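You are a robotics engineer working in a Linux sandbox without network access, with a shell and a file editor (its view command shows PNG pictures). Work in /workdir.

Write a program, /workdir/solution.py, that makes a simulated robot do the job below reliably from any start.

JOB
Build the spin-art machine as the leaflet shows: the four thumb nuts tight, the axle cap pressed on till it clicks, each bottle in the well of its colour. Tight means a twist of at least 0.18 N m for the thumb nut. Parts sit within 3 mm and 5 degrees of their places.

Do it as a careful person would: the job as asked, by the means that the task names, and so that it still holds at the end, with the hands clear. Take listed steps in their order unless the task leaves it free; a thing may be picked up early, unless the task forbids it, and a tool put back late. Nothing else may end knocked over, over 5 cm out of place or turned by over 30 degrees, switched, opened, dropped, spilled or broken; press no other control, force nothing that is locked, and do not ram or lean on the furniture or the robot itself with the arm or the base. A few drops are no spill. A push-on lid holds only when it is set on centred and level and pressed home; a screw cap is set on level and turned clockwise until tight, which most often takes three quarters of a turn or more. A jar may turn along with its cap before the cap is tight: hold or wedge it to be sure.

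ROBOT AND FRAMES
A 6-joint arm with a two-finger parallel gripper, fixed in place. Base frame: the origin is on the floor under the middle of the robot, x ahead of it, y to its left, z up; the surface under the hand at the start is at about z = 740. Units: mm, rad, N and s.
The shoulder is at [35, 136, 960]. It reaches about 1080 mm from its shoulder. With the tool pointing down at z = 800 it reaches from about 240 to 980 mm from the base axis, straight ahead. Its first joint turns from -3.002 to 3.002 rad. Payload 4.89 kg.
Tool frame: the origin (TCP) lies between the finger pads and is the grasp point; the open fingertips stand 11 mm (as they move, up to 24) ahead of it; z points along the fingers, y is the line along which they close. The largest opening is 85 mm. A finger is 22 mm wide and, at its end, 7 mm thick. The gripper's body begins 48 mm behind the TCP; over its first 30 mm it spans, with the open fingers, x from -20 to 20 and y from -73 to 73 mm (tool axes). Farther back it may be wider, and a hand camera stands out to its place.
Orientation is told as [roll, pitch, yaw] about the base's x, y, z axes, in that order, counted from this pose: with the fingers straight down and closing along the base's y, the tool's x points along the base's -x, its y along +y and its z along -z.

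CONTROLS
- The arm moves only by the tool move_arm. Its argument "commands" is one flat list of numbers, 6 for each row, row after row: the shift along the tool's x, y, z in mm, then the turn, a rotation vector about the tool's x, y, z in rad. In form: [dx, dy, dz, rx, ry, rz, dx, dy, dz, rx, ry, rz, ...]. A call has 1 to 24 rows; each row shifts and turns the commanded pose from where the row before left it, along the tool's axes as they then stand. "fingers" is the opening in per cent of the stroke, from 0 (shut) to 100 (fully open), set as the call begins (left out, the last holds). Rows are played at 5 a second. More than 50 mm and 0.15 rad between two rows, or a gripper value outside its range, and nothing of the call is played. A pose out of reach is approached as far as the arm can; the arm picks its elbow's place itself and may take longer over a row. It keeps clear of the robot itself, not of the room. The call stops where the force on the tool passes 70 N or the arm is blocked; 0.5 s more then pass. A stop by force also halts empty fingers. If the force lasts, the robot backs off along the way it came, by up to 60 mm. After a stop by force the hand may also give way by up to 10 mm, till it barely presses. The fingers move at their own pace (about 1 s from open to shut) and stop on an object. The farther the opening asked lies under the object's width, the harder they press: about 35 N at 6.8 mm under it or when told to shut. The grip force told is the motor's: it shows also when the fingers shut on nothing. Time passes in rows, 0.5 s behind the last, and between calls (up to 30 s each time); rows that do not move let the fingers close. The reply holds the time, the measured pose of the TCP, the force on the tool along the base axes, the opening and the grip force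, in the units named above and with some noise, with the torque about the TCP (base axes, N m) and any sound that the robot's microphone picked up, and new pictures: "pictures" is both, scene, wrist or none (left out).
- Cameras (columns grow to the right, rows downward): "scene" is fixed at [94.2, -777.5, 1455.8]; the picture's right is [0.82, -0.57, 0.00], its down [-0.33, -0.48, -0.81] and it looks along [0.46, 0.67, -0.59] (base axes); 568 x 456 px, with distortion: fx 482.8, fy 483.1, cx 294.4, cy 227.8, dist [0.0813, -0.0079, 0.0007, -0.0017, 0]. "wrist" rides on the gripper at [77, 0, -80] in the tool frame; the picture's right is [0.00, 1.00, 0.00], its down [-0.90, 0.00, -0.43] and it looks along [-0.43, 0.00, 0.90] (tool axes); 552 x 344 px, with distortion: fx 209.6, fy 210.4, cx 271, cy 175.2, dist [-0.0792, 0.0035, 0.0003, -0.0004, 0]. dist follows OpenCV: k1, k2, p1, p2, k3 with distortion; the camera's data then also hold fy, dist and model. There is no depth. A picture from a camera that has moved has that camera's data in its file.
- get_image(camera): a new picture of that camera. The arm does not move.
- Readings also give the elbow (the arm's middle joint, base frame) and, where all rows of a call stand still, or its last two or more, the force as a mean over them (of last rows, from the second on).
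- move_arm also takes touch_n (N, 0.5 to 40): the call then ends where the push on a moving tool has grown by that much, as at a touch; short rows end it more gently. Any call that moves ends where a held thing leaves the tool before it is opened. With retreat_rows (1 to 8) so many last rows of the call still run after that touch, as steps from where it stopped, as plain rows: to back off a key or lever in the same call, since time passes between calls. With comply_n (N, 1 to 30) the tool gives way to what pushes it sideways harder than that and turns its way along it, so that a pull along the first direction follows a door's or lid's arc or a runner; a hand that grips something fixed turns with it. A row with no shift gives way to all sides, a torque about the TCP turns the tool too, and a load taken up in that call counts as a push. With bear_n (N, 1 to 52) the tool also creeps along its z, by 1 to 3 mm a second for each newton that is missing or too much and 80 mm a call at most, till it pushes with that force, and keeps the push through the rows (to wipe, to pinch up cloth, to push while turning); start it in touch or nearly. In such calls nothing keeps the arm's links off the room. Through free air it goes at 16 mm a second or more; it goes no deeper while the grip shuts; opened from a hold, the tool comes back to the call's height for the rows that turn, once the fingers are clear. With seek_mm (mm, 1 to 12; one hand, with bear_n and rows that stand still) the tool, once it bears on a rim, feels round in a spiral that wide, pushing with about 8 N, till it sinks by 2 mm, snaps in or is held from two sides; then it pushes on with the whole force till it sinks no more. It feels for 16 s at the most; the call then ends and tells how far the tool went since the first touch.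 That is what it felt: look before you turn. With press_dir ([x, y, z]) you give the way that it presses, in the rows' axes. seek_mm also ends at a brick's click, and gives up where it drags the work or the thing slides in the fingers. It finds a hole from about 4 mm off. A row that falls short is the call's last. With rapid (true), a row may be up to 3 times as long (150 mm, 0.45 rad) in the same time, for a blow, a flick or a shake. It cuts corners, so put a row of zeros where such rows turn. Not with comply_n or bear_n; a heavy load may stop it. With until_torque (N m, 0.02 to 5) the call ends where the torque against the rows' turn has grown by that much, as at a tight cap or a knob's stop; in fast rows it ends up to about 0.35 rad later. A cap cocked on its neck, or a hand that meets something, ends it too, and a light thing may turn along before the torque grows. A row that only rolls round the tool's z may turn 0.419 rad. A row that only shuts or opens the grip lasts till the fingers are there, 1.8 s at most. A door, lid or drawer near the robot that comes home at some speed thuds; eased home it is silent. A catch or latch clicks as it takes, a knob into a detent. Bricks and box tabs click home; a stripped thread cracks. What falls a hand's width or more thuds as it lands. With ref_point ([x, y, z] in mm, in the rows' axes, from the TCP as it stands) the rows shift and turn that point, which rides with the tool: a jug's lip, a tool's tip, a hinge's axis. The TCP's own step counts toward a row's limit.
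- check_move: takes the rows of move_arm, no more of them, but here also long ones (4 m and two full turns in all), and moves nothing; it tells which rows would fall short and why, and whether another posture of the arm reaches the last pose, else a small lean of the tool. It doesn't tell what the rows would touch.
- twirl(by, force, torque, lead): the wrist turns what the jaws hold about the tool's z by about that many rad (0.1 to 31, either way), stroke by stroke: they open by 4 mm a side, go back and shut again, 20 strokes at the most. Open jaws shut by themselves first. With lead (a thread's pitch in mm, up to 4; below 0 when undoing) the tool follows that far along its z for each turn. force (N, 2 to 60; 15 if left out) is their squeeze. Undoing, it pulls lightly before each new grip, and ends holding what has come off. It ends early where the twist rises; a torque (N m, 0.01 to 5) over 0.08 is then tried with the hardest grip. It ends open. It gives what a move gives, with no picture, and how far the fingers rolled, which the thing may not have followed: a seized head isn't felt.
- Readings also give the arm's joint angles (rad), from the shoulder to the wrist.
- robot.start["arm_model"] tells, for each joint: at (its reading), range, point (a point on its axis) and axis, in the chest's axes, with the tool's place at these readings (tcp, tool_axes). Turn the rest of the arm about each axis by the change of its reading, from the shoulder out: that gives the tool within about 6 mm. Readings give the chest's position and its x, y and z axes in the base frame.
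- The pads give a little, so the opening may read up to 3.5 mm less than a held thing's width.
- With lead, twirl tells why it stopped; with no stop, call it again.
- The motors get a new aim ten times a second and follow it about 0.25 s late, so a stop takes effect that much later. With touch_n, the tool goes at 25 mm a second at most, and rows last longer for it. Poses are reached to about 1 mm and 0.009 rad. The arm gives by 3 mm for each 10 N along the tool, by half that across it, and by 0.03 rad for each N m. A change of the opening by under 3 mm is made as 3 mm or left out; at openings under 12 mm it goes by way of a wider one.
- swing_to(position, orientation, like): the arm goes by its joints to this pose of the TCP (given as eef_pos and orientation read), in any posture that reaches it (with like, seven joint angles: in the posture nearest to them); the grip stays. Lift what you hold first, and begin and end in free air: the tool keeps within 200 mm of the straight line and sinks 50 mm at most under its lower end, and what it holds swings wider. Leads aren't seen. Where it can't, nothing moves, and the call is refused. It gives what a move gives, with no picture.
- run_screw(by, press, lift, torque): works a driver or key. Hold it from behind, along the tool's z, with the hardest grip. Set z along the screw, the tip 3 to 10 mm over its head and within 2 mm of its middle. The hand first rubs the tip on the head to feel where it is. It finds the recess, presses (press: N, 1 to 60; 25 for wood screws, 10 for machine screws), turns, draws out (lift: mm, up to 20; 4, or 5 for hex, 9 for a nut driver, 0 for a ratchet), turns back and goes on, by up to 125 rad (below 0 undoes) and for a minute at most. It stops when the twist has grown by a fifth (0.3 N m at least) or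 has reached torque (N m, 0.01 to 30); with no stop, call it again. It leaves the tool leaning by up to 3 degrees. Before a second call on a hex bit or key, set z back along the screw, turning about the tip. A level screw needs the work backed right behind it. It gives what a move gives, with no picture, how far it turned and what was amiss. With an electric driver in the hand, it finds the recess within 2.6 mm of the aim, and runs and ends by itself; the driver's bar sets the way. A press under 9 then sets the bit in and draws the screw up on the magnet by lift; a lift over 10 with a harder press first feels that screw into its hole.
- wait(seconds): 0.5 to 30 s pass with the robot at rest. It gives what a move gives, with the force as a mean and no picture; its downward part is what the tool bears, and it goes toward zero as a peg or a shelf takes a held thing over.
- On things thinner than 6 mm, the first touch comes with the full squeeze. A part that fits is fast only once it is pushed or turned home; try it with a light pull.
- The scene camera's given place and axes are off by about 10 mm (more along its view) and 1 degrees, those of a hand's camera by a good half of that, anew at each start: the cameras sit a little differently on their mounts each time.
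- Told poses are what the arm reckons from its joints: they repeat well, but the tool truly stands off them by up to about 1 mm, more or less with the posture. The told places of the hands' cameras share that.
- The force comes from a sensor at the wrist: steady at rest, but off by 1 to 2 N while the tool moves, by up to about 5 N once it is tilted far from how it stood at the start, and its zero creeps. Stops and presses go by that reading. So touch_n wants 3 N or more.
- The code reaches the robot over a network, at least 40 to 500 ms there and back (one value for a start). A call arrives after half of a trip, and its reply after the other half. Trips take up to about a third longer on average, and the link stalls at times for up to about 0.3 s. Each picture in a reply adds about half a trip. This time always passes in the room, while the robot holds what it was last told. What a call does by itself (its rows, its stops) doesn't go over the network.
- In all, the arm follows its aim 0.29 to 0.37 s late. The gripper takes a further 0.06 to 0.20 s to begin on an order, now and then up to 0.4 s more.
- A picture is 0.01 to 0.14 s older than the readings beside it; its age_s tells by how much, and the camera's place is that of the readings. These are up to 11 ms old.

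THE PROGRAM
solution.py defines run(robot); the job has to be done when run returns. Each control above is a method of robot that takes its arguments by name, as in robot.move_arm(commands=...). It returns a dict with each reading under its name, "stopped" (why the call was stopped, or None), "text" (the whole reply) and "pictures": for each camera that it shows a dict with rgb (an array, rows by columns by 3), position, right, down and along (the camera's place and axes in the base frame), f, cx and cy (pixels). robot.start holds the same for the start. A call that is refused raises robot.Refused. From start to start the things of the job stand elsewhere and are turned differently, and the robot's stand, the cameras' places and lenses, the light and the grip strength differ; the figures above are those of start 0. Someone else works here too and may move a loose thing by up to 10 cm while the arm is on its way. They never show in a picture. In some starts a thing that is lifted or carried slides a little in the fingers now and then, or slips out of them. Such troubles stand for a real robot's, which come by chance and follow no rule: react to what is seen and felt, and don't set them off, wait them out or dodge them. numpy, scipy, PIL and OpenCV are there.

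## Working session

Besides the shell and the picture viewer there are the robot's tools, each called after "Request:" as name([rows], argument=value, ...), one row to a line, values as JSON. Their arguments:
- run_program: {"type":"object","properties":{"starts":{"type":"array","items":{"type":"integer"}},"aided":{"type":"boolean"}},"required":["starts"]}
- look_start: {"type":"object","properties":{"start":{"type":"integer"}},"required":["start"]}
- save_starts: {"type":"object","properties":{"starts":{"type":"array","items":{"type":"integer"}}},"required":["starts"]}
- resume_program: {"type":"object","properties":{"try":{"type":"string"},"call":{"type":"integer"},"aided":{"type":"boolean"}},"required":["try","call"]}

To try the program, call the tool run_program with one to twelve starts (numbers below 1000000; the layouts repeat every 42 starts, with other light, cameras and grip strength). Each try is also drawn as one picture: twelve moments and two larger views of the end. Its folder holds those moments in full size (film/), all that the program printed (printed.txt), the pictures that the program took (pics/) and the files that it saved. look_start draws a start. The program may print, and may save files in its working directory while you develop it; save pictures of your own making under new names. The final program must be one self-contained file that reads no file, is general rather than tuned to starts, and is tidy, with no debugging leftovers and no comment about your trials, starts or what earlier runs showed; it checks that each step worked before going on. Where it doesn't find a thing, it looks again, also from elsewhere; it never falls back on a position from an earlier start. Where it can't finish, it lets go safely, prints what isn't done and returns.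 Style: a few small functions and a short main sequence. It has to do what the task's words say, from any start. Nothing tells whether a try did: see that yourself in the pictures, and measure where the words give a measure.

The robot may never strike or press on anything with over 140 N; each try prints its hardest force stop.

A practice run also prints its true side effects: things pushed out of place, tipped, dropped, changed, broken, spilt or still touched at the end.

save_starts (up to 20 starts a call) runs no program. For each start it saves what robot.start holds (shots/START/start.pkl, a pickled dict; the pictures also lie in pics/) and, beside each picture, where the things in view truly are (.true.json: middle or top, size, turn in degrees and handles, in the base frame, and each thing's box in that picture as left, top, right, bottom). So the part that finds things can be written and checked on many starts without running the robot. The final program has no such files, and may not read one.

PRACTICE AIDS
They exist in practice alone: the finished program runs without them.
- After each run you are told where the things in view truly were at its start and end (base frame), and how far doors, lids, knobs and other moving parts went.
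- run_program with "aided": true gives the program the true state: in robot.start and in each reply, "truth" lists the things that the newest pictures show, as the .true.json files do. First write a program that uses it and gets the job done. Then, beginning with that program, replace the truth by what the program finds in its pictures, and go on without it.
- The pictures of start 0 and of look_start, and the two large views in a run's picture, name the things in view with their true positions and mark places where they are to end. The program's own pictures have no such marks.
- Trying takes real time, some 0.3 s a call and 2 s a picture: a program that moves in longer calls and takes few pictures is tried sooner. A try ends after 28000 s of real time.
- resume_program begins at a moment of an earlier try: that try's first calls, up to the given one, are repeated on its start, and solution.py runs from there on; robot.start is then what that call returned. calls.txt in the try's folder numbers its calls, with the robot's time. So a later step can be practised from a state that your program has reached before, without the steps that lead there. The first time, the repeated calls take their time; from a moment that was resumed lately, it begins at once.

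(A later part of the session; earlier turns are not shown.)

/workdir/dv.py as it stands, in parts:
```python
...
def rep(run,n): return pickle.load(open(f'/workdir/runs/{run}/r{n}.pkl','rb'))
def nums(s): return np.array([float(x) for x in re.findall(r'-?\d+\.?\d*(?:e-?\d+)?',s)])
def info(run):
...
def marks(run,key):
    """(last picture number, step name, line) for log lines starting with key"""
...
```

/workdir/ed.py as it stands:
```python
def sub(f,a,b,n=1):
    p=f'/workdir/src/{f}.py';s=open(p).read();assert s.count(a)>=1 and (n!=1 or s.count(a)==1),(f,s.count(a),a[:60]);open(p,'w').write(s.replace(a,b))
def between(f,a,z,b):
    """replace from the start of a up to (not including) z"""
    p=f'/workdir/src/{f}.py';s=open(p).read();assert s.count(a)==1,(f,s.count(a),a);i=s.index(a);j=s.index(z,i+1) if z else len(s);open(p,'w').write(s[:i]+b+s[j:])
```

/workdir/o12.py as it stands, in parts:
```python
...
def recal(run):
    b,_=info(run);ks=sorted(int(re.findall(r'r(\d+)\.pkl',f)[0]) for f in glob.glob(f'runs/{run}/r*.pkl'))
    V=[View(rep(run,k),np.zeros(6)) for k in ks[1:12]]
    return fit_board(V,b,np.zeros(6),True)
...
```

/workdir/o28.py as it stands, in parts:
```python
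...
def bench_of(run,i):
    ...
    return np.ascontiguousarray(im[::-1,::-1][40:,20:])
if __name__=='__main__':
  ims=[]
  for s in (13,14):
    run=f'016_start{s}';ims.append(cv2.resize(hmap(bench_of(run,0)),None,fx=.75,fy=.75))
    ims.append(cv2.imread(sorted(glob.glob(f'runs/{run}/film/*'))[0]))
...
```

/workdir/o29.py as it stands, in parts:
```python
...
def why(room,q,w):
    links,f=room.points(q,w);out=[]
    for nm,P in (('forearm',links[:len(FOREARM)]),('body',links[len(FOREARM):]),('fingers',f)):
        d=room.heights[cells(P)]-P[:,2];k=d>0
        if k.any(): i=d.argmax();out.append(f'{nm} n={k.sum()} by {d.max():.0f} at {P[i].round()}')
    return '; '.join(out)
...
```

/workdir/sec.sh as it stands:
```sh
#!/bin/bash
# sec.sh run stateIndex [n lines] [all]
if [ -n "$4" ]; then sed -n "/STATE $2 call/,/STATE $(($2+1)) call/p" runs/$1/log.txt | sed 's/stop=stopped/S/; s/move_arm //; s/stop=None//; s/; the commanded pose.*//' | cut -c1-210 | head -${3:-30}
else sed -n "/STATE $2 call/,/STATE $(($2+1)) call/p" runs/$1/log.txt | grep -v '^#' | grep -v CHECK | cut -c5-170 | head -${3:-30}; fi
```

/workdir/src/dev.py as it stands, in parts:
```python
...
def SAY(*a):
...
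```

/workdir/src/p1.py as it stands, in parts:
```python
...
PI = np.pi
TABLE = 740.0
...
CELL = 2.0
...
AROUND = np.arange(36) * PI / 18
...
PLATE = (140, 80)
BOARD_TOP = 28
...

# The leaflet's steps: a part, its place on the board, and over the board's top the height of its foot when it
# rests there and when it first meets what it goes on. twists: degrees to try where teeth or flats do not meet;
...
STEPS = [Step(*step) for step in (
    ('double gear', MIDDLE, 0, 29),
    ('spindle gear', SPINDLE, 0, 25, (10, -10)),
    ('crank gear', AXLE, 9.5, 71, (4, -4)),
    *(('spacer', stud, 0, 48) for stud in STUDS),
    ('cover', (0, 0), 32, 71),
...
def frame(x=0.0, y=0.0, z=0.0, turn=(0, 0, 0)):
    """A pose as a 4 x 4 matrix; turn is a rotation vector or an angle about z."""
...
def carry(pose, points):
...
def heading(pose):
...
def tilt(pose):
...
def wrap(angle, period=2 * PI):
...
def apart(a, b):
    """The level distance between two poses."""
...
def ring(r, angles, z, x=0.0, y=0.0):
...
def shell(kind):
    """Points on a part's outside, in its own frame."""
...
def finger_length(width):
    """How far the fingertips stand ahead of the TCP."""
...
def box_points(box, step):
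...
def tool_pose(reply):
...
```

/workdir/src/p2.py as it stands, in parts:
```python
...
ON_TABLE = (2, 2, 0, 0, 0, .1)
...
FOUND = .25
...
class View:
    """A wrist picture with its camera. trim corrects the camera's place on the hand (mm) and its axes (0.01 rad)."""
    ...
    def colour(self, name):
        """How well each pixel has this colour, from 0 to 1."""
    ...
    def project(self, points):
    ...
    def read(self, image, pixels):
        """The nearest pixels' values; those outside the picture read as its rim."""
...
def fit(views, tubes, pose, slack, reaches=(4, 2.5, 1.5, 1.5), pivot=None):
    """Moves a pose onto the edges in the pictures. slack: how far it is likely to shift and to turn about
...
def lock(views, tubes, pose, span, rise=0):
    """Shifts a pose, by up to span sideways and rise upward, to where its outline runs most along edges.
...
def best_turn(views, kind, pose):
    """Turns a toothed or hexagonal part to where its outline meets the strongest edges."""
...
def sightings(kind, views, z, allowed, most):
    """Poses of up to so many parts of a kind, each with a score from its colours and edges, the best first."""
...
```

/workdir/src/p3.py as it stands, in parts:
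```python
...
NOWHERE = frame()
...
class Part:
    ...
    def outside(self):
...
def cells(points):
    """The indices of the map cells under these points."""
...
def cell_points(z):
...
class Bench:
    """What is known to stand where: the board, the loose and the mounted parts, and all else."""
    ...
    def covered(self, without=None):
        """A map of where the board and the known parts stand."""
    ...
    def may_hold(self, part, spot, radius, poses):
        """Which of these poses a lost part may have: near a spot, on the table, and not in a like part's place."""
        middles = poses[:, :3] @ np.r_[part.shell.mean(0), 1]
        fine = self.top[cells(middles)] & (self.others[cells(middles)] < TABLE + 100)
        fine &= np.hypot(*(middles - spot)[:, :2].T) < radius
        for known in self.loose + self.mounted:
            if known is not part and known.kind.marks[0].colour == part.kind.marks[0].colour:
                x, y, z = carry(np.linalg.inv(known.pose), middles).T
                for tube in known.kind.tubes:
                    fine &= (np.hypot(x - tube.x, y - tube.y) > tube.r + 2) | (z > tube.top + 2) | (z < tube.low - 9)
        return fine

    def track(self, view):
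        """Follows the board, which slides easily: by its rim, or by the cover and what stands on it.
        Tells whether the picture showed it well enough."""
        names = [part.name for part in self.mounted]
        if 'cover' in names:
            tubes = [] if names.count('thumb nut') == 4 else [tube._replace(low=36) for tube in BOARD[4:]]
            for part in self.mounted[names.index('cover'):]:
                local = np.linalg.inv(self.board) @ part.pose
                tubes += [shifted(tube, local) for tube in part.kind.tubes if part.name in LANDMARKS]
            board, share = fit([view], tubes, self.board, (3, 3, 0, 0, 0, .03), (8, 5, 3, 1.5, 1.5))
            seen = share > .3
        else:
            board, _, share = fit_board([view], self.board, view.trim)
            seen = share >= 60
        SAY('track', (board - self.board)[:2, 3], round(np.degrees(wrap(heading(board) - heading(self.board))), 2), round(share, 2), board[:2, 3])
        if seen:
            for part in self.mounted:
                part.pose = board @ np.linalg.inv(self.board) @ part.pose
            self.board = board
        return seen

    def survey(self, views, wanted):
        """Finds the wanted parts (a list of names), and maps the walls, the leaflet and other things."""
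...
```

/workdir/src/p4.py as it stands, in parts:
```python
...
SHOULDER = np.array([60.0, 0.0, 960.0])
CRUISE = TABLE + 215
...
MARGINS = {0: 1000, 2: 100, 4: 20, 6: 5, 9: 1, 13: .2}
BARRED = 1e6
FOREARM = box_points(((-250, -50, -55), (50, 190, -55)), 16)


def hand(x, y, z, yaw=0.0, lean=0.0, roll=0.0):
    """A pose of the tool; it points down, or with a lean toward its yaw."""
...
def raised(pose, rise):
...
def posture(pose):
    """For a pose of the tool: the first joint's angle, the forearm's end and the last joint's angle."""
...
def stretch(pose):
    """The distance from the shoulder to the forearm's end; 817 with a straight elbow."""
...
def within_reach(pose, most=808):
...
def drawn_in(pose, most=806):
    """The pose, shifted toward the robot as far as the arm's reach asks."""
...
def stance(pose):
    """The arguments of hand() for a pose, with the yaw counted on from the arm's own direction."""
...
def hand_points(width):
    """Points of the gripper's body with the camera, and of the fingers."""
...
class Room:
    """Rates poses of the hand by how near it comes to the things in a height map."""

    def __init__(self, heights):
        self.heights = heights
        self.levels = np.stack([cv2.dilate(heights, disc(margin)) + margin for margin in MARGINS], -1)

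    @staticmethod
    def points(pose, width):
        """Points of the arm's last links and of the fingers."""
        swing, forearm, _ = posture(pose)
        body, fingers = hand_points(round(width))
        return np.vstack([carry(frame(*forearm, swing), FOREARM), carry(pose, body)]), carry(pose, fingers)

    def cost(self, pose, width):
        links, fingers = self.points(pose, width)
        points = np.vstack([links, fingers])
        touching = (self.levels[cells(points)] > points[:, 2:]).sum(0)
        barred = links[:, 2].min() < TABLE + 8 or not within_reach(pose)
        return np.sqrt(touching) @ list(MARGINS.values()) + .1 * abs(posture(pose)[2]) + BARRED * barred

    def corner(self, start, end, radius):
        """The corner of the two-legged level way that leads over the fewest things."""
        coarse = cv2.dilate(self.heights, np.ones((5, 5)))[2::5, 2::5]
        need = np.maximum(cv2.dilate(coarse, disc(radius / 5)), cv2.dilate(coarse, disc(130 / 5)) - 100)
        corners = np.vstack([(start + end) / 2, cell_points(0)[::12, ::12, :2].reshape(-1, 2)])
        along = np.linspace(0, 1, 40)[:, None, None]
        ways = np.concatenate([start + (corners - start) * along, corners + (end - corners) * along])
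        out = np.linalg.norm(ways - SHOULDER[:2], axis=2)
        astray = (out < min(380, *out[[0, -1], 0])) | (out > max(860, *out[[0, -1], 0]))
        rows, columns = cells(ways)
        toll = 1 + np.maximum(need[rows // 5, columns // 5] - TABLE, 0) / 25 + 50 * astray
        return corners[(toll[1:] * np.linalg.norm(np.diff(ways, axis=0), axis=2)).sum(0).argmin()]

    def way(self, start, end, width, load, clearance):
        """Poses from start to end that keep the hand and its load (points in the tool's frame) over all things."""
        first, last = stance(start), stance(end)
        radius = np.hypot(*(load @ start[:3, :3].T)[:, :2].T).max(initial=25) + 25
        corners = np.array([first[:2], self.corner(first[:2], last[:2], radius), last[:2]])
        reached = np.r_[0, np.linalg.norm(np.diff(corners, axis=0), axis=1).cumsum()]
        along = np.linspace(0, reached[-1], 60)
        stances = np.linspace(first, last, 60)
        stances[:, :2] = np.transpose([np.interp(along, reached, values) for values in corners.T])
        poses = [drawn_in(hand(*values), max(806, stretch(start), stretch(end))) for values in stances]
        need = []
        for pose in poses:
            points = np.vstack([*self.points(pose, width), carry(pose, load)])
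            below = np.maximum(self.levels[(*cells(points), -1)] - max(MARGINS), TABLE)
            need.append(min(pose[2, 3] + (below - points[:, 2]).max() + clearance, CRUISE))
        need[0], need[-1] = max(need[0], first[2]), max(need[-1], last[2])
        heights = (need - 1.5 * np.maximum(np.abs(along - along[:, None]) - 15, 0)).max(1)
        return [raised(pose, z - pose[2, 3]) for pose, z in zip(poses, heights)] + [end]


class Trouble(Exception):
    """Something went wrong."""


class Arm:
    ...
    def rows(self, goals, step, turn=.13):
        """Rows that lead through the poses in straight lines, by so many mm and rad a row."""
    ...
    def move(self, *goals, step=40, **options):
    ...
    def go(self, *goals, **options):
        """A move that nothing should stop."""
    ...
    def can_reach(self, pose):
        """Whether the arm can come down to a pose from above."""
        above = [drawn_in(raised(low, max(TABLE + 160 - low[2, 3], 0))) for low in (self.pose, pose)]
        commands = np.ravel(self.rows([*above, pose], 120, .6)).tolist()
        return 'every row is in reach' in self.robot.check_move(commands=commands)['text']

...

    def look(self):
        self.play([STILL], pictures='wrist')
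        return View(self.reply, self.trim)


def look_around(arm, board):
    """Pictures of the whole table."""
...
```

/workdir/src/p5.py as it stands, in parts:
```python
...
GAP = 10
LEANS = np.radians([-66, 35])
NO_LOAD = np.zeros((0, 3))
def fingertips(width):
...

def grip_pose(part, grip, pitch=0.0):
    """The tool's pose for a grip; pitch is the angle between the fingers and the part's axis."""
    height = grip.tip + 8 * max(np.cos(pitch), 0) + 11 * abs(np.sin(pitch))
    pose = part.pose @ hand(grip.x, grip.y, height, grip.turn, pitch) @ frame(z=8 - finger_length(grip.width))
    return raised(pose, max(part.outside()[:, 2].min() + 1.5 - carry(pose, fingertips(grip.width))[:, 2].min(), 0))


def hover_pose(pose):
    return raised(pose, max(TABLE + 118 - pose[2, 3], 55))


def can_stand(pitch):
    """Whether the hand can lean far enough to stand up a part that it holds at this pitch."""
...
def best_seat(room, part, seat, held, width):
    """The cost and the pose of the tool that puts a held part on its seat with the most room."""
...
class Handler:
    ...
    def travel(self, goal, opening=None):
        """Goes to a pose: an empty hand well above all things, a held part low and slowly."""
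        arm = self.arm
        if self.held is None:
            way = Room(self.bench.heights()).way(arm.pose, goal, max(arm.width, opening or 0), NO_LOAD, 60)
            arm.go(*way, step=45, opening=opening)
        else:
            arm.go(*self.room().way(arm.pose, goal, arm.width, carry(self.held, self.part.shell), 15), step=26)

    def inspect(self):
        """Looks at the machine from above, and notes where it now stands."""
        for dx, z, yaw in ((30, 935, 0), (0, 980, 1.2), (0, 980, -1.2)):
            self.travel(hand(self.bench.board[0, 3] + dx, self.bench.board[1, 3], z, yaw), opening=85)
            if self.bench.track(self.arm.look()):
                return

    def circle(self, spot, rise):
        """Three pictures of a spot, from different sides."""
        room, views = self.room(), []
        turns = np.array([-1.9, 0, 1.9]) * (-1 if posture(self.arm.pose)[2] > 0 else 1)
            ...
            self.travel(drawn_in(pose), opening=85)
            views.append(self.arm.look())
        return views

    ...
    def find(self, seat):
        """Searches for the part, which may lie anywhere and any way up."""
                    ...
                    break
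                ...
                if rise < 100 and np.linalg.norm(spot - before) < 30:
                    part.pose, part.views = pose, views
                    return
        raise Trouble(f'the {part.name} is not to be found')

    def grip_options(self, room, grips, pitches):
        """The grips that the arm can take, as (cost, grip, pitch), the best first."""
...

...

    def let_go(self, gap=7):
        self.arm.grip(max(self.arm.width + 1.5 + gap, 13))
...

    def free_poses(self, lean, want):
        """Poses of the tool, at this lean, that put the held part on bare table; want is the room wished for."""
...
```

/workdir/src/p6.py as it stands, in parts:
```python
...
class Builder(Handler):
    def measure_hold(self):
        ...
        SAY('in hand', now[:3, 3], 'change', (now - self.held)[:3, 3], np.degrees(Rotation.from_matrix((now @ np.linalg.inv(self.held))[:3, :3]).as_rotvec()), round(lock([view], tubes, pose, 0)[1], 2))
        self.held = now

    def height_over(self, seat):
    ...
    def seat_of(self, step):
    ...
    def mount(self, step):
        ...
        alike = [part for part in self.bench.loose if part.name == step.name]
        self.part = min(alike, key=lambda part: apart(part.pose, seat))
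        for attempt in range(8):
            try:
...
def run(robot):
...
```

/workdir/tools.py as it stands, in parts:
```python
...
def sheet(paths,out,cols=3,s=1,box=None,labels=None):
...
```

View /workdir/v/a.png

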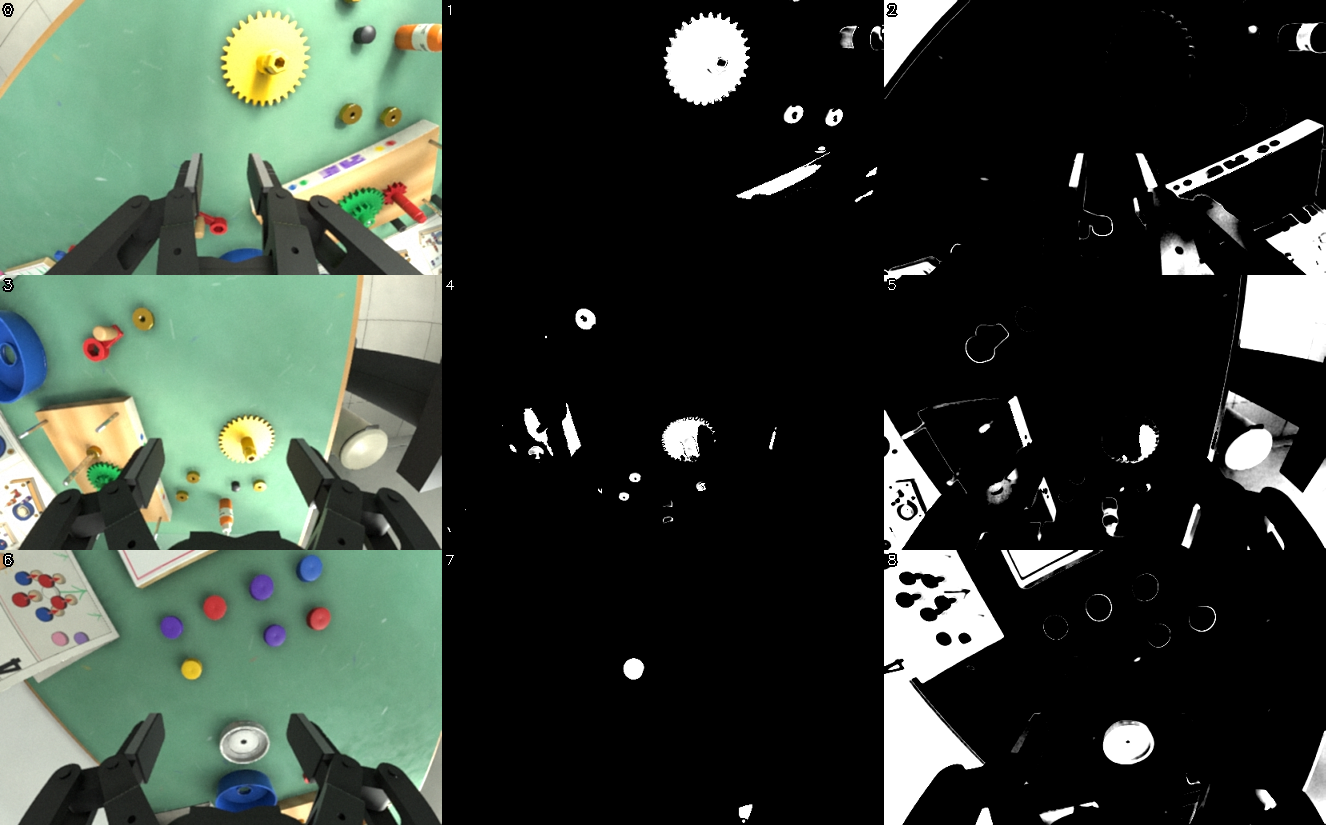

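```bash
cd /workdir; python - <<'P'
from ed import *
# ---- p4
sub('p4','''FOREARM = box_points(((-250, -50, -55), (50, 190, -55)), 16)
''','''# The underside of the wrist's housings and of the forearm, from the forearm's end.
FOREARM = np.vstack([box_points(((-55, -70, -55), (50, 180, -55)), 12),
                     carry(frame(-55, 0, -48, (0, .25, 0)), box_points(((-250, -45, 0), (0, 45, 0)), 12))])
''')
between('p4','    @staticmethod\n    def points','    def corner','''    @staticmethod
    def points(pose, width):
        """Points of the forearm, of the gripper's body and of the fingers."""
        swing, forearm, _ = posture(pose)
        return carry(frame(*forearm, swing), FOREARM), *(carry(pose, points) for points in hand_points(round(width)))

    def cost(self, pose, width):
        """The forearm must keep clear, since the wrist does not feel what it touches."""
        forearm, body, fingers = self.points(pose, width)
        points = np.vstack([forearm, body, fingers])
        touching = self.levels[cells(points)] > points[:, 2:]
        barred = (touching[:len(forearm), 1].any() or min(forearm[:, 2].min(), body[:, 2].min()) < TABLE + 8
                  or not within_reach(pose))
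        return np.sqrt(touching.sum(0)) @ list(MARGINS.values()) + .1 * abs(posture(pose)[2]) + BARRED * barred

    def least_height(self, pose, width, load):
        """The height of the TCP at which the arm and its load just pass over all things."""
        points = np.vstack([*self.points(pose, width), carry(pose, load)])
        below = np.maximum(self.levels[(*cells(points), -1)] - max(MARGINS), TABLE)
        return pose[2, 3] + (below - points[:, 2]).max()

''')
between('p4','    def way(','class Trouble','''    def way(self, start, end, width, load, clearance):
        """Poses from start to end that keep the hand and its load (points in the tool's frame) over all things.
        The hand turns all along, or on that part of the way where it has room."""
        first, last, most = stance(start), stance(end), max(806, stretch(start), stretch(end))
        radius = np.hypot(*(load @ start[:3, :3].T)[:, :2].T).max(initial=25) + 25
        corners = np.array([first[:2], self.corner(first[:2], last[:2], radius), last[:2]])
        reached = np.r_[0, np.linalg.norm(np.diff(corners, axis=0), axis=1).cumsum()]
        along, options = np.linspace(0, reached[-1], 60), []
        for turning in ((0, 59), (0, 30), (30, 59), (20, 40)):
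            stances = first + np.interp(range(60), turning, (0, 1))[:, None] * (last - first)
            stances[:, :2] = np.transpose([np.interp(along, reached, values) for values in corners.T])
            poses = [drawn_in(hand(*values), most) for values in stances]
            need = np.array([self.least_height(pose, width, load) for pose in poses])
            strain = sum(abs(posture(pose)[2]) > 3 for pose in poses)
            options.append((np.maximum(need - CRUISE, 0).sum() + 100 * strain, poses, need))
        _, poses, need = min(options, key=lambda option: option[0])
        need = np.minimum(need + clearance, CRUISE)
        need[[0, -1]] = np.maximum(need[[0, -1]], (first[2], last[2]))
        heights = (need - 1.5 * np.maximum(np.abs(along - along[:, None]) - 15, 0)).max(1)
        return [drawn_in(raised(pose, z - pose[2, 3]), most + 4) for pose, z in zip(poses, heights)] + [end]


''')
sub('p4','''        above = [drawn_in(raised(low, max(TABLE + 160 - low[2, 3], 0))) for low in (self.pose, pose)]
        commands = np.ravel(self.rows([*above, pose], 120, .6)).tolist()''','''        above = [stance(raised(low, max(TABLE + 160 - low[2, 3], 0))) for low in (self.pose, pose)]
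        way = [drawn_in(hand(*values), 795) for values in np.linspace(*above, 20)]
        commands = np.ravel(self.rows([*way, pose], 120, .6)).tolist()''')
# ---- p3
sub('p3','''        for known in self.loose + self.mounted:
            if known is not part and''','''        x, y, z = (np.linalg.inv(self.board)[:3] @ poses @ np.c_[part.shell, np.ones(len(part.shell))][::6].T).swapaxes(0, 1)
        fine &= (z > np.where((abs(x) < PLATE[0] - 3) & (abs(y) < PLATE[1] - 3), 0, -BOARD_TOP) - 3).all(1)
        for known in self.loose + self.mounted:
            if known is not part and''')
sub('p3','''near a spot, on the table, and not in a like part's place."""''','''near a spot, not sunk in, and not in a like part's place."""''')
sub('p3','''    def track(self, view):''','''    def sighting(self, part, view, radius):
        """Where a picture shows a part, upright on the table and near its last place; or None."""
        free = ~self.covered(without=part) & self.top & (self.others < TABLE + 30)
        found = sightings(part.kind, [view], self.table,
                          lambda xy: (np.hypot(*(xy - part.pose[:2, 3]).T) < radius) & free[cells(xy)], 1)
        pose, score = max(found, key=lambda entry: entry[1] - apart(entry[0], part.pose) / 400, default=(None, 0))
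        if score <= 1.1:
            return None
        pose = best_turn([view], part.kind, fit([view], part.kind.tubes, pose, ON_TABLE)[0])
        pose = fit([view], part.kind.tubes, pose, ON_TABLE, (1.5, 1.5))[0]
        SAY('sight', part.name, pose[:2, 3], round(np.degrees(heading(pose)), 1), round(float(score), 2), round(lock([view], part.kind.tubes, pose, 0)[1], 2), 'MOVED' * int(apart(pose, part.pose) > 10), round(apart(pose, part.pose)))
        return pose if lock([view], part.kind.tubes, pose, 0)[1] > FOUND else None

    def refresh(self, view, without):
        """Follows the loose parts that someone has moved: those that have left bare table behind."""
        for part in self.loose:
            mark = part.kind.marks[0]
            pixels = view.project(carry(part.pose, ring(mark.r, AROUND, mark.z, mark.x, mark.y)))
            if part is not without and view.read(view.colour('table') * view.free, pixels).mean() > .7:
                pose = self.sighting(part, view, 130)
                if pose is not None:
                    part.pose = pose

    def track(self, view):''')
# ---- p5
between('p5','def grip_pose(','def hover_pose','''def opening_for(grip):
    return grip.width + GAP + 25 * abs(np.sin(grip.roll))


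def grip_pose(part, grip):
    """The tool's pose for a grip, with the fingertips no lower than the part's foot."""
    height = grip.tip + 8 * max(np.cos(grip.pitch), 0) + 11 * abs(np.sin(grip.pitch))
    pose = part.pose @ hand(grip.x, grip.y, height, grip.turn, grip.pitch, grip.roll)
    pose = pose @ frame(z=8 - finger_length(grip.width))
    tips = carry(pose, fingertips(opening_for(grip) if grip.roll else grip.width))
    return raised(pose, max(part.outside()[:, 2].min() + 1.5 - tips[:, 2].min(), 0))


''')
sub('p5','''            way = Room(self.bench.heights()).way(arm.pose, goal, max(arm.width, opening or 0), NO_LOAD, 60)
            arm.go(*way, step=45, opening=opening)''','''            room = Room(np.maximum(self.bench.heights(), TABLE + 35))
            arm.go(*room.way(arm.pose, goal, max(arm.width, opening or 0), NO_LOAD, 60), step=45, opening=opening)''')
sub('p5','''    def inspect(self):''','''    def look(self):
        view = self.arm.look()
        self.bench.refresh(view, without=self.part)
        return view

    def inspect(self):''')
sub('p5','self.bench.track(self.arm.look())','self.bench.track(self.look())')
sub('p5','views.append(self.arm.look())','views.append(self.look())')
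sub('p5','''                    part.pose, part.views = pose, views
''','''                    if part.name in REVERSIBLE and tilt(pose) > 2:
                        pose = pose @ frame(z=part.kind.tubes[0].top, turn=(PI, 0, 0))
                    part.pose, part.views = pose, views
''')
between('p5','    def grip_options(','    def let_go(','''    def grip_options(self, part, room, grips):
        """The best of the grips that the arm can take, each after its cost."""
        options = []
        for grip in grips:
            pose = grip_pose(part, grip)
            lean, roll = stance(pose)[4:]
            if LEANS[0] < lean < LEANS[1] and abs(roll) < .4 + abs(grip.roll) and within_reach(hover_pose(pose)):
                repeats = sum(apart(pose, other) < 12 and np.abs(pose - other)[:3, :3].max() < .3 for other in self.failed)
                options.append((room.cost(pose, opening_for(grip)) + 10 * abs(grip.pitch) + 30 * abs(roll)
                                + 150 * abs(grip.roll) + 400 * (not can_stand(grip.pitch)) + 600 * repeats, grip))
        return sorted(option for option in options if option[0] < BARRED)

    def plan_grip(self, seat):
        """A grip for mounting the part if there is room for one, else one for moving it."""
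        part, room = self.part, self.room()

        def with_seat(option):
            held = np.linalg.inv(grip_pose(part, option[1])) @ part.pose
            return option[0] + .2 * best_seat(room, part, seat, held, opening_for(option[1]))[0]

        options = self.grip_options(part, room, part.kind.grips) if part.upright() else []
        if options and options[0][0] < 500:
            SAY('plan', part.name, part.pose[:2, 3], 'cost', round(options[0][0], 1))
            return min(options[:16], key=with_seat)[1]
        pitches = [pitch for pitch in np.radians(range(-180, 180, 5)) if abs(abs(pitch) - tilt(part.pose)) < -LEANS[0]]
        rolls = np.unique(np.linspace(-1, 1, 9) * part.kind.sway * part.upright())
        grips = [grip._replace(pitch=pitch, roll=roll)
                 for grip in part.kind.grips + part.kind.spare for pitch in pitches for roll in rolls]
        for cost, grip in self.grip_options(part, room, grips)[:40]:
            if self.arm.can_reach(grip_pose(part, grip)):
                SAY('plan lean', part.name, part.pose[:2, 3], 'cost', round(cost, 1), np.array(grip), np.degrees(stance(grip_pose(part, grip))[3:]))
                return grip
        raise Trouble(f'the {part.name} is out of reach')

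    def approach(self, seat):
        """Brings the open hand over the part, and looks whether it is still there. Gives the grip."""
        part = self.part
        for _ in range(4):
            grip = self.plan_grip(seat)
            planned = grip_pose(part, grip)
            self.travel(hover_pose(planned), opening=opening_for(grip) + 1.5)
            if len(part.views) > 1:
                return grip
            view = self.look()
            pose = self.bench.sighting(part, view, 190)
            if pose is None:
                raise Trouble(f'the {part.name} is not where it was')
            part.pose, part.views = pose, [view]
            grip = min((like._replace(pitch=grip.pitch, roll=grip.roll)
                        for like in part.kind.grips + part.kind.spare if like.width == grip.width),
                       key=lambda like: np.abs((grip_pose(part, like) - planned) * (100, 100, 100, 1)).sum())
            room = self.room()
            worse = room.cost(grip_pose(part, grip), opening_for(grip)) > 500
            if apart(grip_pose(part, grip), planned) < 8 and (not worse or grip == self.plan_grip(seat)):
                return grip
        raise Trouble(f'the {part.name} does not stay put')

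    def pick(self, seat):
        """Takes the part. Tells whether the hand holds it as it must for mounting."""
        arm, part = self.arm, self.part
        grip = self.approach(seat)
        pose, upright = grip_pose(part, grip), part.upright()
        self.failed.append(pose)
        over = part.outside()[:, 2].max() + 8 - carry(pose, fingertips(opening_for(grip)))[:, 2].min()
        arm.go(hover_pose(pose), raised(pose, over), step=25)
        if arm.move(pose, step=4, touch_n=5) and arm.pose[2, 3] > pose[2, 3] + 3:
            raise Trouble('something is in the way of the fingers')
        close, old = arm.look(), part.pose
        if upright:
            part.pose = fit([*part.views, close], part.kind.tubes, part.pose, (1, 1, 1.5, 0, 0, .03))[0]
            part.pose = best_turn([close], part.kind, part.pose)
        support = lock([close], part.kind.tubes, part.pose, 2.4)[1]
        SAY('close', (part.pose - old)[:3, 3], 'tool', (np.linalg.inv(arm.pose) @ part.pose)[:3, 3], 'turn', round(np.degrees(wrap(heading(part.pose) - heading(old))), 2), round(support, 2))
        if support < .18:
            raise Trouble(f'the {part.name} is not between the fingers')
        held = np.linalg.inv(grip_pose(part, grip._replace(roll=0)) if grip.roll else arm.pose) @ part.pose
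        arm.grip(grip.width - 10)
        if abs(arm.width - grip.width) > 3.5 or arm.width < 1.5:
            raise Trouble(f'the {part.name} is not in the fingers')
        self.held, part.views = held, []
        self.failed.pop()
        return upright and grip in part.kind.grips

''')
sub('p1','''# The leaflet's steps:''','''REVERSIBLE = ('spacer', 'canvas')

# The leaflet's steps:''')
P
./sec.sh 016_start18 15 14; ./sec.sh 016_start14 15 24
```

```text
STATE 15 call 432
===== crank
plan lean crank [887.49  94.35] cost 0.0 [16.   20.    1.57 35.7   0.  ] 0.0 [-4.48 -0.    0.  ]
sight [(array([887.77,  94.69]), 1.7)]
fit [887.79  94.79 740.02] -94.1 0.8
close [-0.08 -0.03  0.44] tool [ 0.09 35.92 43.77] turn -0.01 0.71
aside [886.93  78.28 740.05] pitch 0 [-3.69 -0.23  0.  ] tilt 0
plan lean crank [886.93  78.28] cost 0.0 [16.   20.    1.57 35.7   0.  ] 0.0 [-3.71 -0.    0.  ]
sight [(array([887.03,  78.86]), 1.75)]
fit [887.07  78.99 740.02] -93.8 0.83
close [-0.04  0.12  0.23] tool [ 0.8  35.63 44.33] turn -0.19 0.67
aside [886.5   78.2  740.09] pitch 0 [-2.07  0.11 -0.  ] tilt 0
plan lean crank [886.5  78.2] cost 0.0 [16.   20.    1.57 35.7   0.  ] 0.0 [-2.01 -0.    0.  ]
sight [(array([887.44,  78.88]), 1.73)]
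STATE 15 call 567
===== crank
plan lean crank [720.37 297.3 ] cost 0.0 [16.   20.    0.52 35.7   0.  ] 0.0 [14.38 -0.    0.  ]
sight [(array([720.63, 297.46]), 1.81)]
fit [720.63 297.49 739.62] -16.2 0.84
close [-0.11  0.17  0.42] tool [31.56 17.94 43.74] turn -0.21 0.77
aside [728.31 292.08 739.62] pitch 0 [13.75  0.23 -0.  ] tilt 0
plan lean crank [728.31 292.08] cost 0.0 [16.   20.    0.52 35.7   0.  ] 0.0 [13.42 -0.    0.  ]
sight [(array([728.17, 292.67]), 1.81)]
fit [728.15 292.67 739.62] -15.9 0.85
close [ 0.02 -0.06  0.5 ] tool [31.24 18.62 43.3 ] turn 0.27 0.76
aside [728.19 291.65 739.62] pitch 1 [14.78  0.52  0.  ] tilt 0
plan lean crank [728.19 291.65] cost 0.0 [16.   20.    0.52 35.7   0.  ] 0.0 [15.2 -0.   0. ]
sight [(array([728.91, 291.58]), 1.83)]
fit [728.89 291.75 739.62] -15.7 0.83
close [-0.02 -0.03  0.54] tool [30.86 18.66 43.41] turn 0.1 0.76
aside [728.22 291.75 739.62] pitch 0 [14.83 -0.11 -0.  ] tilt 0
plan lean crank [728.22 291.75] cost 0.0 [16.   20.    0.52 35.7   0.  ] 0.0 [14.77 -0.    0.  ]
sight [(array([728.13, 291.77]), 1.79)]
fit [728.1  291.83 739.62] -15.5 0.84
close [0.05 0.21 0.67] tool [31.47 18.14 44.47] turn 0.13 0.78
aside [728.18 291.61 739.62] pitch 0 [14.99 -0.11 -0.  ] tilt 0
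plan lean crank [728.18 291.61] cost 0.0 [16.   20.    0.52 35.7   0.  ] 0.0 [15.36 -0.    0.  ]
sight [(array([727.98, 291.35]), 1.82)]
```

```bash
cd /workdir; python - <<'P'
from ed import *
sub('p5','''            planned = grip_pose(part, grip)
''','''            planned = grip_pose(part, grip)
            cost = self.room().cost(planned, opening_for(grip))
''')
between('p5','            room = self.room()\n            worse',"        raise Trouble(f'the {part.name} does not stay",'''            pose = grip_pose(part, grip)
            if apart(pose, planned) < 8 and self.room().cost(pose, opening_for(grip)) < 2 * cost + 500:
                return grip
''')
between('p5','    def free_poses(',None,'''    def free_poses(self, room, lean, want):
        """Poses of the tool, at this lean, that put the held part on bare table; want is the room wished for."""
        arm = self.arm
        space = cv2.distanceTransform(np.uint8((room.heights == 0) & self.bench.top), cv2.DIST_L2, 5) * CELL
        load = carry(self.held, self.part.shell)
        spots = cell_points(self.bench.table)[::8, ::8].reshape(-1, 3)
        out = np.hypot(*(spots - SHOULDER)[:, :2].T)
        spare = space[cells(spots)] - np.ptp(self.part.shell[:, 1]) / 2
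        rating = np.linalg.norm(spots - carry(arm.pose, load.mean(0)), axis=1) - 8 * np.minimum(spare, want)
        fine = (out > 400) & (out < 850) & (spare > 20)
        for spot in spots[fine][rating[fine].argsort()][:1000]:
            yaw = stance(arm.pose)[3] + posture(hand(*spot))[0] - posture(arm.pose)[0]
            for turn in sorted(np.arange(-3, 3.1, .5), key=abs):
                pose = hand(0, 0, 0, yaw + turn, lean)
                lowest = carry(pose, np.vstack([load, fingertips(arm.width)]))[:, 2].min()
                pose[:3, 3] = spot - (*carry(pose, load.mean(0))[:2], lowest)
                if space[cells(carry(pose, load))].min() > 12 and room.cost(pose, arm.width + GAP) < 5:
                    yield pose

    def set_aside(self, seat):
        """Puts the held part down on a free spot: upright if the hand can lean that far, else on its side."""
        arm, part, room = self.arm, self.part, self.room()
        pitch = np.arctan2(-self.held[0, 2], -self.held[2, 2])
        upright = can_stand(pitch)
        lean = np.clip(pitch if upright else pitch - np.sign(pitch) * PI / 2, *LEANS)
        for pose in self.free_poses(room, lean, 45 if upright else 110):
            part.pose = pose @ self.held
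            if upright:
                part.pose = frame(*part.pose[:2, 3], self.bench.table, heading(part.pose))
            handy = not upright or any(cost < 20 for cost, _ in self.grip_options(part, room, part.kind.grips))
            if handy and arm.can_reach(pose):
                break
        else:
            raise Trouble('there is no free spot on the table')
        SAY('aside', (pose @ self.held)[:3, 3], 'pitch', round(np.degrees(pitch)), np.degrees(stance(pose)[3:]), 'tilt', round(np.degrees(tilt(pose @ self.held))))
        self.travel(raised(pose, 15))
        arm.move(raised(pose, -20), step=1.5, touch_n=3)
        SAY('down at', round((arm.pose - pose)[2, 3], 1))
        self.let_go(GAP)
        if not upright:
            self.find(seat)

''')
sub('p6','''        self.held = now
''','''        if lock([view], tubes, pose, 0)[1] < FOUND:
            self.held = frame(z=12) @ self.held
            raise Trouble(f'the {self.part.name} has shifted in the fingers')
        self.held = now
''')
sub('p6','''        self.part = min(alike, key=lambda part: apart(part.pose, seat))
''','''        self.part = min(alike, key=lambda part: apart(part.pose, seat) + self.hardness(part))
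''')
sub('p5','''    def plan_grip(self, seat):''','''    def hardness(self, part):
        """The cost of taking a part from straight above."""
        options = self.grip_options(part, Room(self.bench.heights(without=part)), part.kind.grips)
        return options[0][0] if options and part.pose is not NOWHERE else BARRED

    def plan_grip(self, seat):''')
P
cat > o32.py <<'P'
# offline plans for all parts of surveyed benches
from dv import *
from o28 import bench_of,hmap
class A:
    def can_reach(s,p): return True
def why(room,q,w):
    out=[]
    for nm,P in zip(('forearm','body','fingers'),room.points(q,w)):
        d=room.heights[cells(P)]-P[:,2];k=d>0
        if k.any(): i=d.argmax();out.append(f'{nm} n={k.sum()} by {d.max():.0f} at {P[i].round()}')
    return '; '.join(out)
def old_bench(run):
    s=pickle.load(open(f'runs/{run}/state0.pkl','rb')) if glob.glob(f'runs/{run}/state0.pkl') else {}
    if 'top' in s: return bench_of(run,0)
    board,trim=info(run);ns=sorted(int(f.split('/r')[-1][:-4]) for f in glob.glob(f'runs/{run}/r*.pkl'))
    V=[View(rep(run,n),trim) for n in ns[:10]];V=[v for v in V if abs(v.tool[2,3]-1020)<6][:6]
    b=Bench(board);b.survey(V,[s.name for s in STEPS]);return b
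def plans(run):
    b=old_bench(run);H=Builder(A(),b);out=[]
    for step in STEPS:
        seat=H.seat_of(step);H.part=part=min([p for p in b.loose if p.name==step.name],key=lambda p:apart(p.pose,seat)+H.hardness(p))
        if part.pose is NOWHERE: out.append(f'{run} {step.name} NOWHERE')
        else:
          try:
            t=time.time();g=H.plan_grip(seat);q=grip_pose(part,g);room=H.room();c=room.cost(q,opening_for(g))
            if g not in part.kind.grips or c>50:
                home=hand(b.board[0,3]+30,b.board[1,3],935);r2=Room(np.maximum(b.heights(),TABLE+35))
                W=r2.way(home,hover_pose(q),opening_for(g),NO_LOAD,60);worst=max(W,key=lambda p:room.cost(p,opening_for(g))%BARRED)
                out.append(f'{run[4:]} {step.name} {part.pose[:2,3].round()} c={c:.0f} ylr={np.degrees(stance(q)[3:]).round()} s={stretch(q):.0f} {why(room,q,opening_for(g))} way={room.cost(worst,opening_for(g))%BARRED:.0f} {time.time()-t:.0f}s')
          except Trouble as e: out.append(f'{run} {e} {part.pose[:2,3]}')
        b.loose.remove(part);part.pose=seat;b.mounted.append(part)
    return out
if __name__=='__main__':
    from multiprocessing import Pool
    runs=sys.argv[1:] or [f'008_start{s}' for s in (0,1,2,3,4,5,6,7,8,9,10,11)]+[f'016_start{s}' for s in range(12,20)]
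    def safe(r):
        try: return plans(r)
        except Exception as e: return [f'{r} EXC {e!r}']
    for o in Pool(8).map(safe,runs): print('\n'.join(o)) if o else 0
P
nproc; time OMP_NUM_THREADS=1 python o32.py
```

```text
2
008_start0 EXC FileNotFoundError(2, 'No such file or directory')
008_start1 EXC FileNotFoundError(2, 'No such file or directory')
008_start2 EXC FileNotFoundError(2, 'No such file or directory')
008_start3 EXC FileNotFoundError(2, 'No such file or directory')
008_start4 EXC FileNotFoundError(2, 'No such file or directory')
008_start5 EXC FileNotFoundError(2, 'No such file or directory')
008_start6 EXC FileNotFoundError(2, 'No such file or directory')
008_start7 EXC FileNotFoundError(2, 'No such file or directory')
008_start8 EXC FileNotFoundError(2, 'No such file or directory')
008_start9 EXC FileNotFoundError(2, 'No such file or directory')
008_start10 EXC FileNotFoundError(2, 'No such file or directory')
008_start11 EXC FileNotFoundError(2, 'No such file or directory')
start12 spacer [898. 348.] c=0 ylr=[10.  5.  0.] s=777  way=0 22s
start12 purple bottle [816. 500.] c=0 ylr=[40.  5.  0.] s=777  way=0 17s
start13 spacer [861. 451.] c=0 ylr=[-30.  10.   0.] s=789  way=0 22s
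start13 spacer [975. 450.] c=0 ylr=[-90.   5.  34.] s=805  way=0 17s
start13 thumb nut [363. -55.] c=0 ylr=[-40.  -5.   0.] s=208  way=0 4s
start13 canvas [845. 641.] c=0 ylr=[30. 30.  0.] s=792  way=0 7s
start14 spacer [904. 621.] c=2033 ylr=[-110.  -30.   34.] s=802 body n=2 by 40 at [857. 545. 832.]; fingers n=1 by 26 at [880. 550. 854.] way=43 14s
start14 crank [720. 297.] c=0 ylr=[14. -0.  0.] s=643  way=0 5s
start14 orange bottle [609. 813.] c=0 ylr=[50. 20.  0.] s=790  way=0 15s
start15 spacer [952. 253.] c=0 ylr=[10.  5.  0.] s=797  way=0 22s
start15 turntable [1031. -343.] c=0 ylr=[-30.  30.   0.] s=799  way=0 5s
start15 crank [949. -53.] c=0 ylr=[-13.  -0.   0.] s=778  way=0 4s
start15 purple bottle [1037.  354.] c=2 ylr=[170. -40.  -4.] s=803  way=0 10s
start16 spacer [949. 359.] c=0 ylr=[10. 15. -0.] s=787  way=0 19s
start16 splash guard [ 942. -361.] c=0 ylr=[-30.  15.   0.] s=780  way=0 3s
start17 spacer [780. 583.] c=0 ylr=[30.  5.  0.] s=796  way=0 21s
start17 canvas [764. 687.] c=0 ylr=[40. 20.  0.] s=793  way=0 14s
start17 crank [801. 126.] c=0 ylr=[-5. -0.  0.] s=641  way=0 4s
start17 purple bottle [904. 571.] c=0 ylr=[30. 30.  0.] s=794  way=0 6s
start18 spacer [901. 477.] c=0 ylr=[10. 15. -0.] s=798  way=0 19s
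start18 turntable [1012. -216.] c=0 ylr=[-20.  15.  -0.] s=799  way=0 5s
start18 canvas [839. 561.] c=0 ylr=[30. 15.  0.] s=788  way=0 15s
start18 crank [887.  94.] c=0 ylr=[-4. -0.  0.] s=719  way=0 3s
start19 canvas [779. 628.] c=0 ylr=[30. 15.  0.] s=784  way=0 18s
start19 crank [833. 179.] c=0 ylr=[ 6. -5.  0.] s=705  way=0 5s
start19 orange bottle [849. 695.] c=0 ylr=[-110.  -45.    0.] s=807  way=0 11s
real	1m12.039s
user	2m18.230s
sys	0m1.107s
```

```bash
cd /workdir; cat > o33.py <<'P'
from dv import *
ims=[]
for s in (0,14,3,22):
    st=pickle.load(open(f'shots/{s}/start.pkl','rb'));p=st['pictures']['scene'];T=tool_pose(st)
    R=np.array([p['right'],p['down'],p['along']]);K=np.array([[p['f'],0,p['cx']],[0,p['fy'],p['cy']],[0,0,1]])
    pr=lambda P:cv2.projectPoints((P-p['position'])@R.T,np.zeros(3),np.zeros(3),K,np.array(p['dist'],float))[0][:,0]
    c=pr(carry(T,[(0,0,-130)]))[0];k=5;w=480
    M=np.float32([[k,0,w/2-c[0]*k],[0,k,w*.7-c[1]*k]])
    im=cv2.warpAffine(p['rgb'][:,:,::-1].astype(np.float32),M,(w,int(w*1.4)),flags=cv2.INTER_CUBIC);im=np.uint8(255*np.clip(im/220,0,1)**.55)
    ims.append(im.copy())
    for P,col in zip(Room.points(T,85),((0,0,255),(0,255,255),(255,255,0))):
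        for u in pr(P)[::3]: cv2.circle(im,tuple(np.int32(M@np.r_[u,1])),1,col,-1)
    ims.append(im)
sheet(ims,'v/a.png',4)
P
python o33.py
```

```text
(no output)
```

View /workdir/v/a.png

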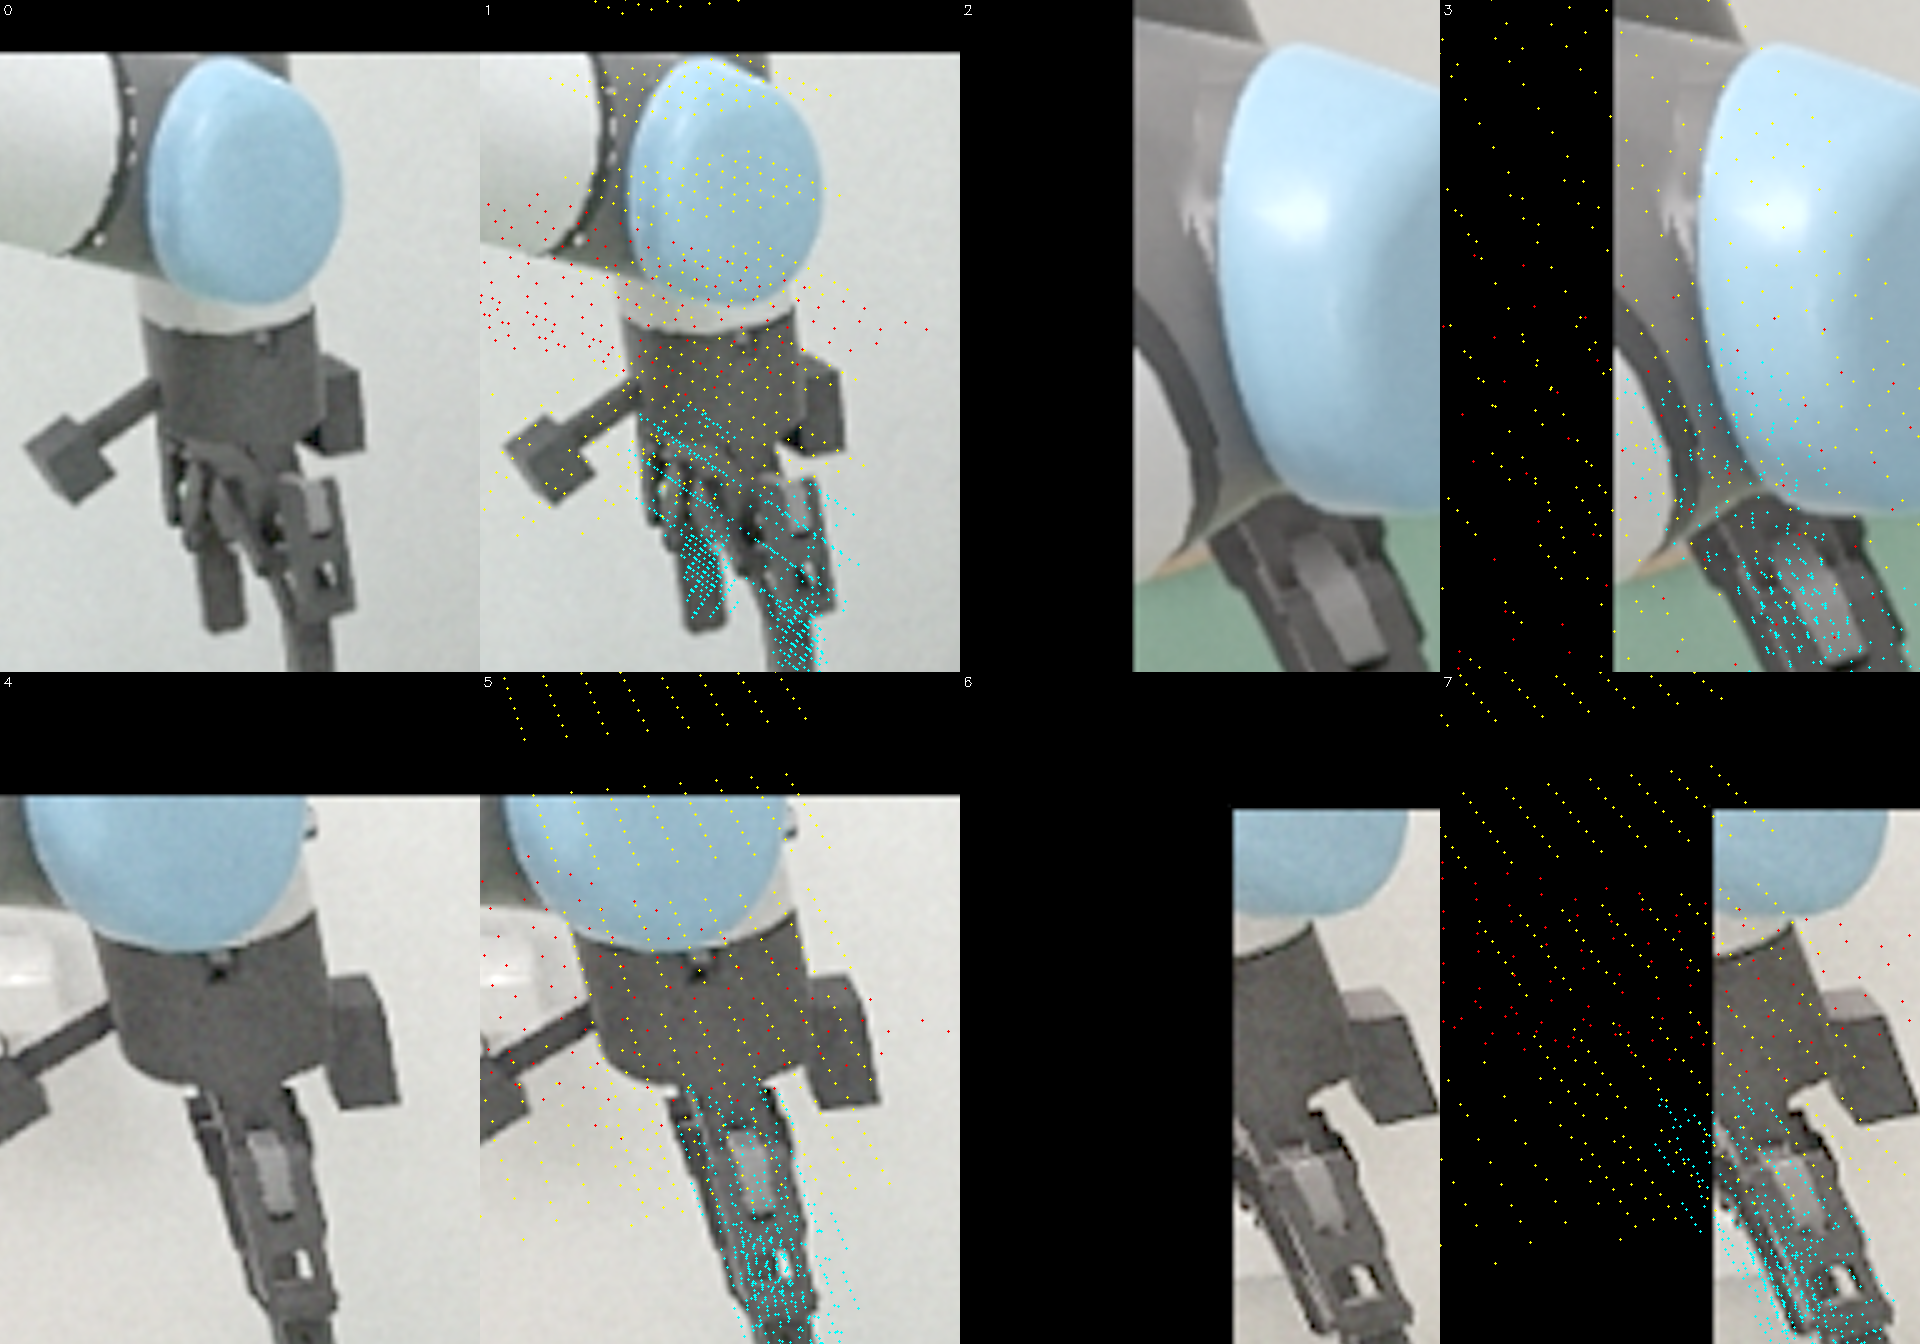

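```bash
cd /workdir; cat > o34.py <<'P'
from dv import *
box=box_points(((-57,-14,-125),(-38,14,-85)),99)
out=[]
for f in glob.glob('runs/01[1-6]*/log.txt'):
    for l in open(f):
        m=re.search(r'p=\[(.*?)\] o=\[(.*?)\] F=\[(.*?)\]',l)
        if m:
            T=tool_pose({'eef_pos':nums(m[1]),'orientation':nums(m[2])});out.append((carry(T,box)[:,2].min().round(1),f[5:-8],l.split()[0],np.degrees(stance(T)[4]).round(),m[3]))
for o in sorted(out)[:8]: print(o)
# triangulate the box corners from the pictures
ims=[]
for s in (0,3,22,1,2,4,5,6):
    st=pickle.load(open(f'shots/{s}/start.pkl','rb'));p=st['pictures']['scene'];T=tool_pose(st)
    R=np.array([p['right'],p['down'],p['along']]);K=np.array([[p['f'],0,p['cx']],[0,p['fy'],p['cy']],[0,0,1]])
    pr=lambda P:cv2.projectPoints((P-p['position'])@R.T,np.zeros(3),np.zeros(3),K,np.array(p['dist'],float))[0][:,0]
    c=pr(carry(T,[(0,0,-90)]))[0];k=200/np.linalg.norm(pr(carry(T,[(40,0,-90)]))[0]-c)*.5;w=440
    M=np.float32([[k,0,w/2-c[0]*k],[0,k,w*.5-c[1]*k]])
    im=cv2.warpAffine(p['rgb'][:,:,::-1].astype(np.float32),M,(w,w),flags=cv2.INTER_CUBIC);im=np.uint8(255*np.clip(im/220,0,1)**.55)
    for P,col in ((box,(0,0,255)),(ring(37.5,AROUND,-135),(0,255,255)),(box_points(((-11,-50,11),(11,50,11)),99),(255,255,0))):
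        for u in pr(carry(T,P)): cv2.circle(im,tuple(np.int32(M@np.r_[u,1])),2,col,-1)
    ims.append(im)
sheet(ims,'v/a.png',4)
P
python o34.py
```

```text
(np.float64(747.7), '015_start5', '#124', np.float64(-64.0), '-2.5, -0.4, -0.5')
(np.float64(747.7), '015_start5', '#126', np.float64(-64.0), '-2.53, -0.26, -0.48')
(np.float64(747.8), '015_start5', '#125', np.float64(-64.0), '-2.5, -0.27, -0.5')
(np.float64(753.3), '016_start17', '#264', np.float64(-66.0), '1.6, 2.0, 2.4')
(np.float64(754.2), '016_start17', '#265', np.float64(-66.0), '1.53, 2.04, 2.74')
(np.float64(756.6), '016_start17', '#263', np.float64(-66.0), '1.1, 2.7, 1.7')
(np.float64(757.2), '015_start5', '#37', np.float64(-60.0), '0.62, -0.23, -1.76')
(np.float64(758.2), '015_start5', '#36', np.float64(-60.0), '0.81, -0.17, -1.86')
```

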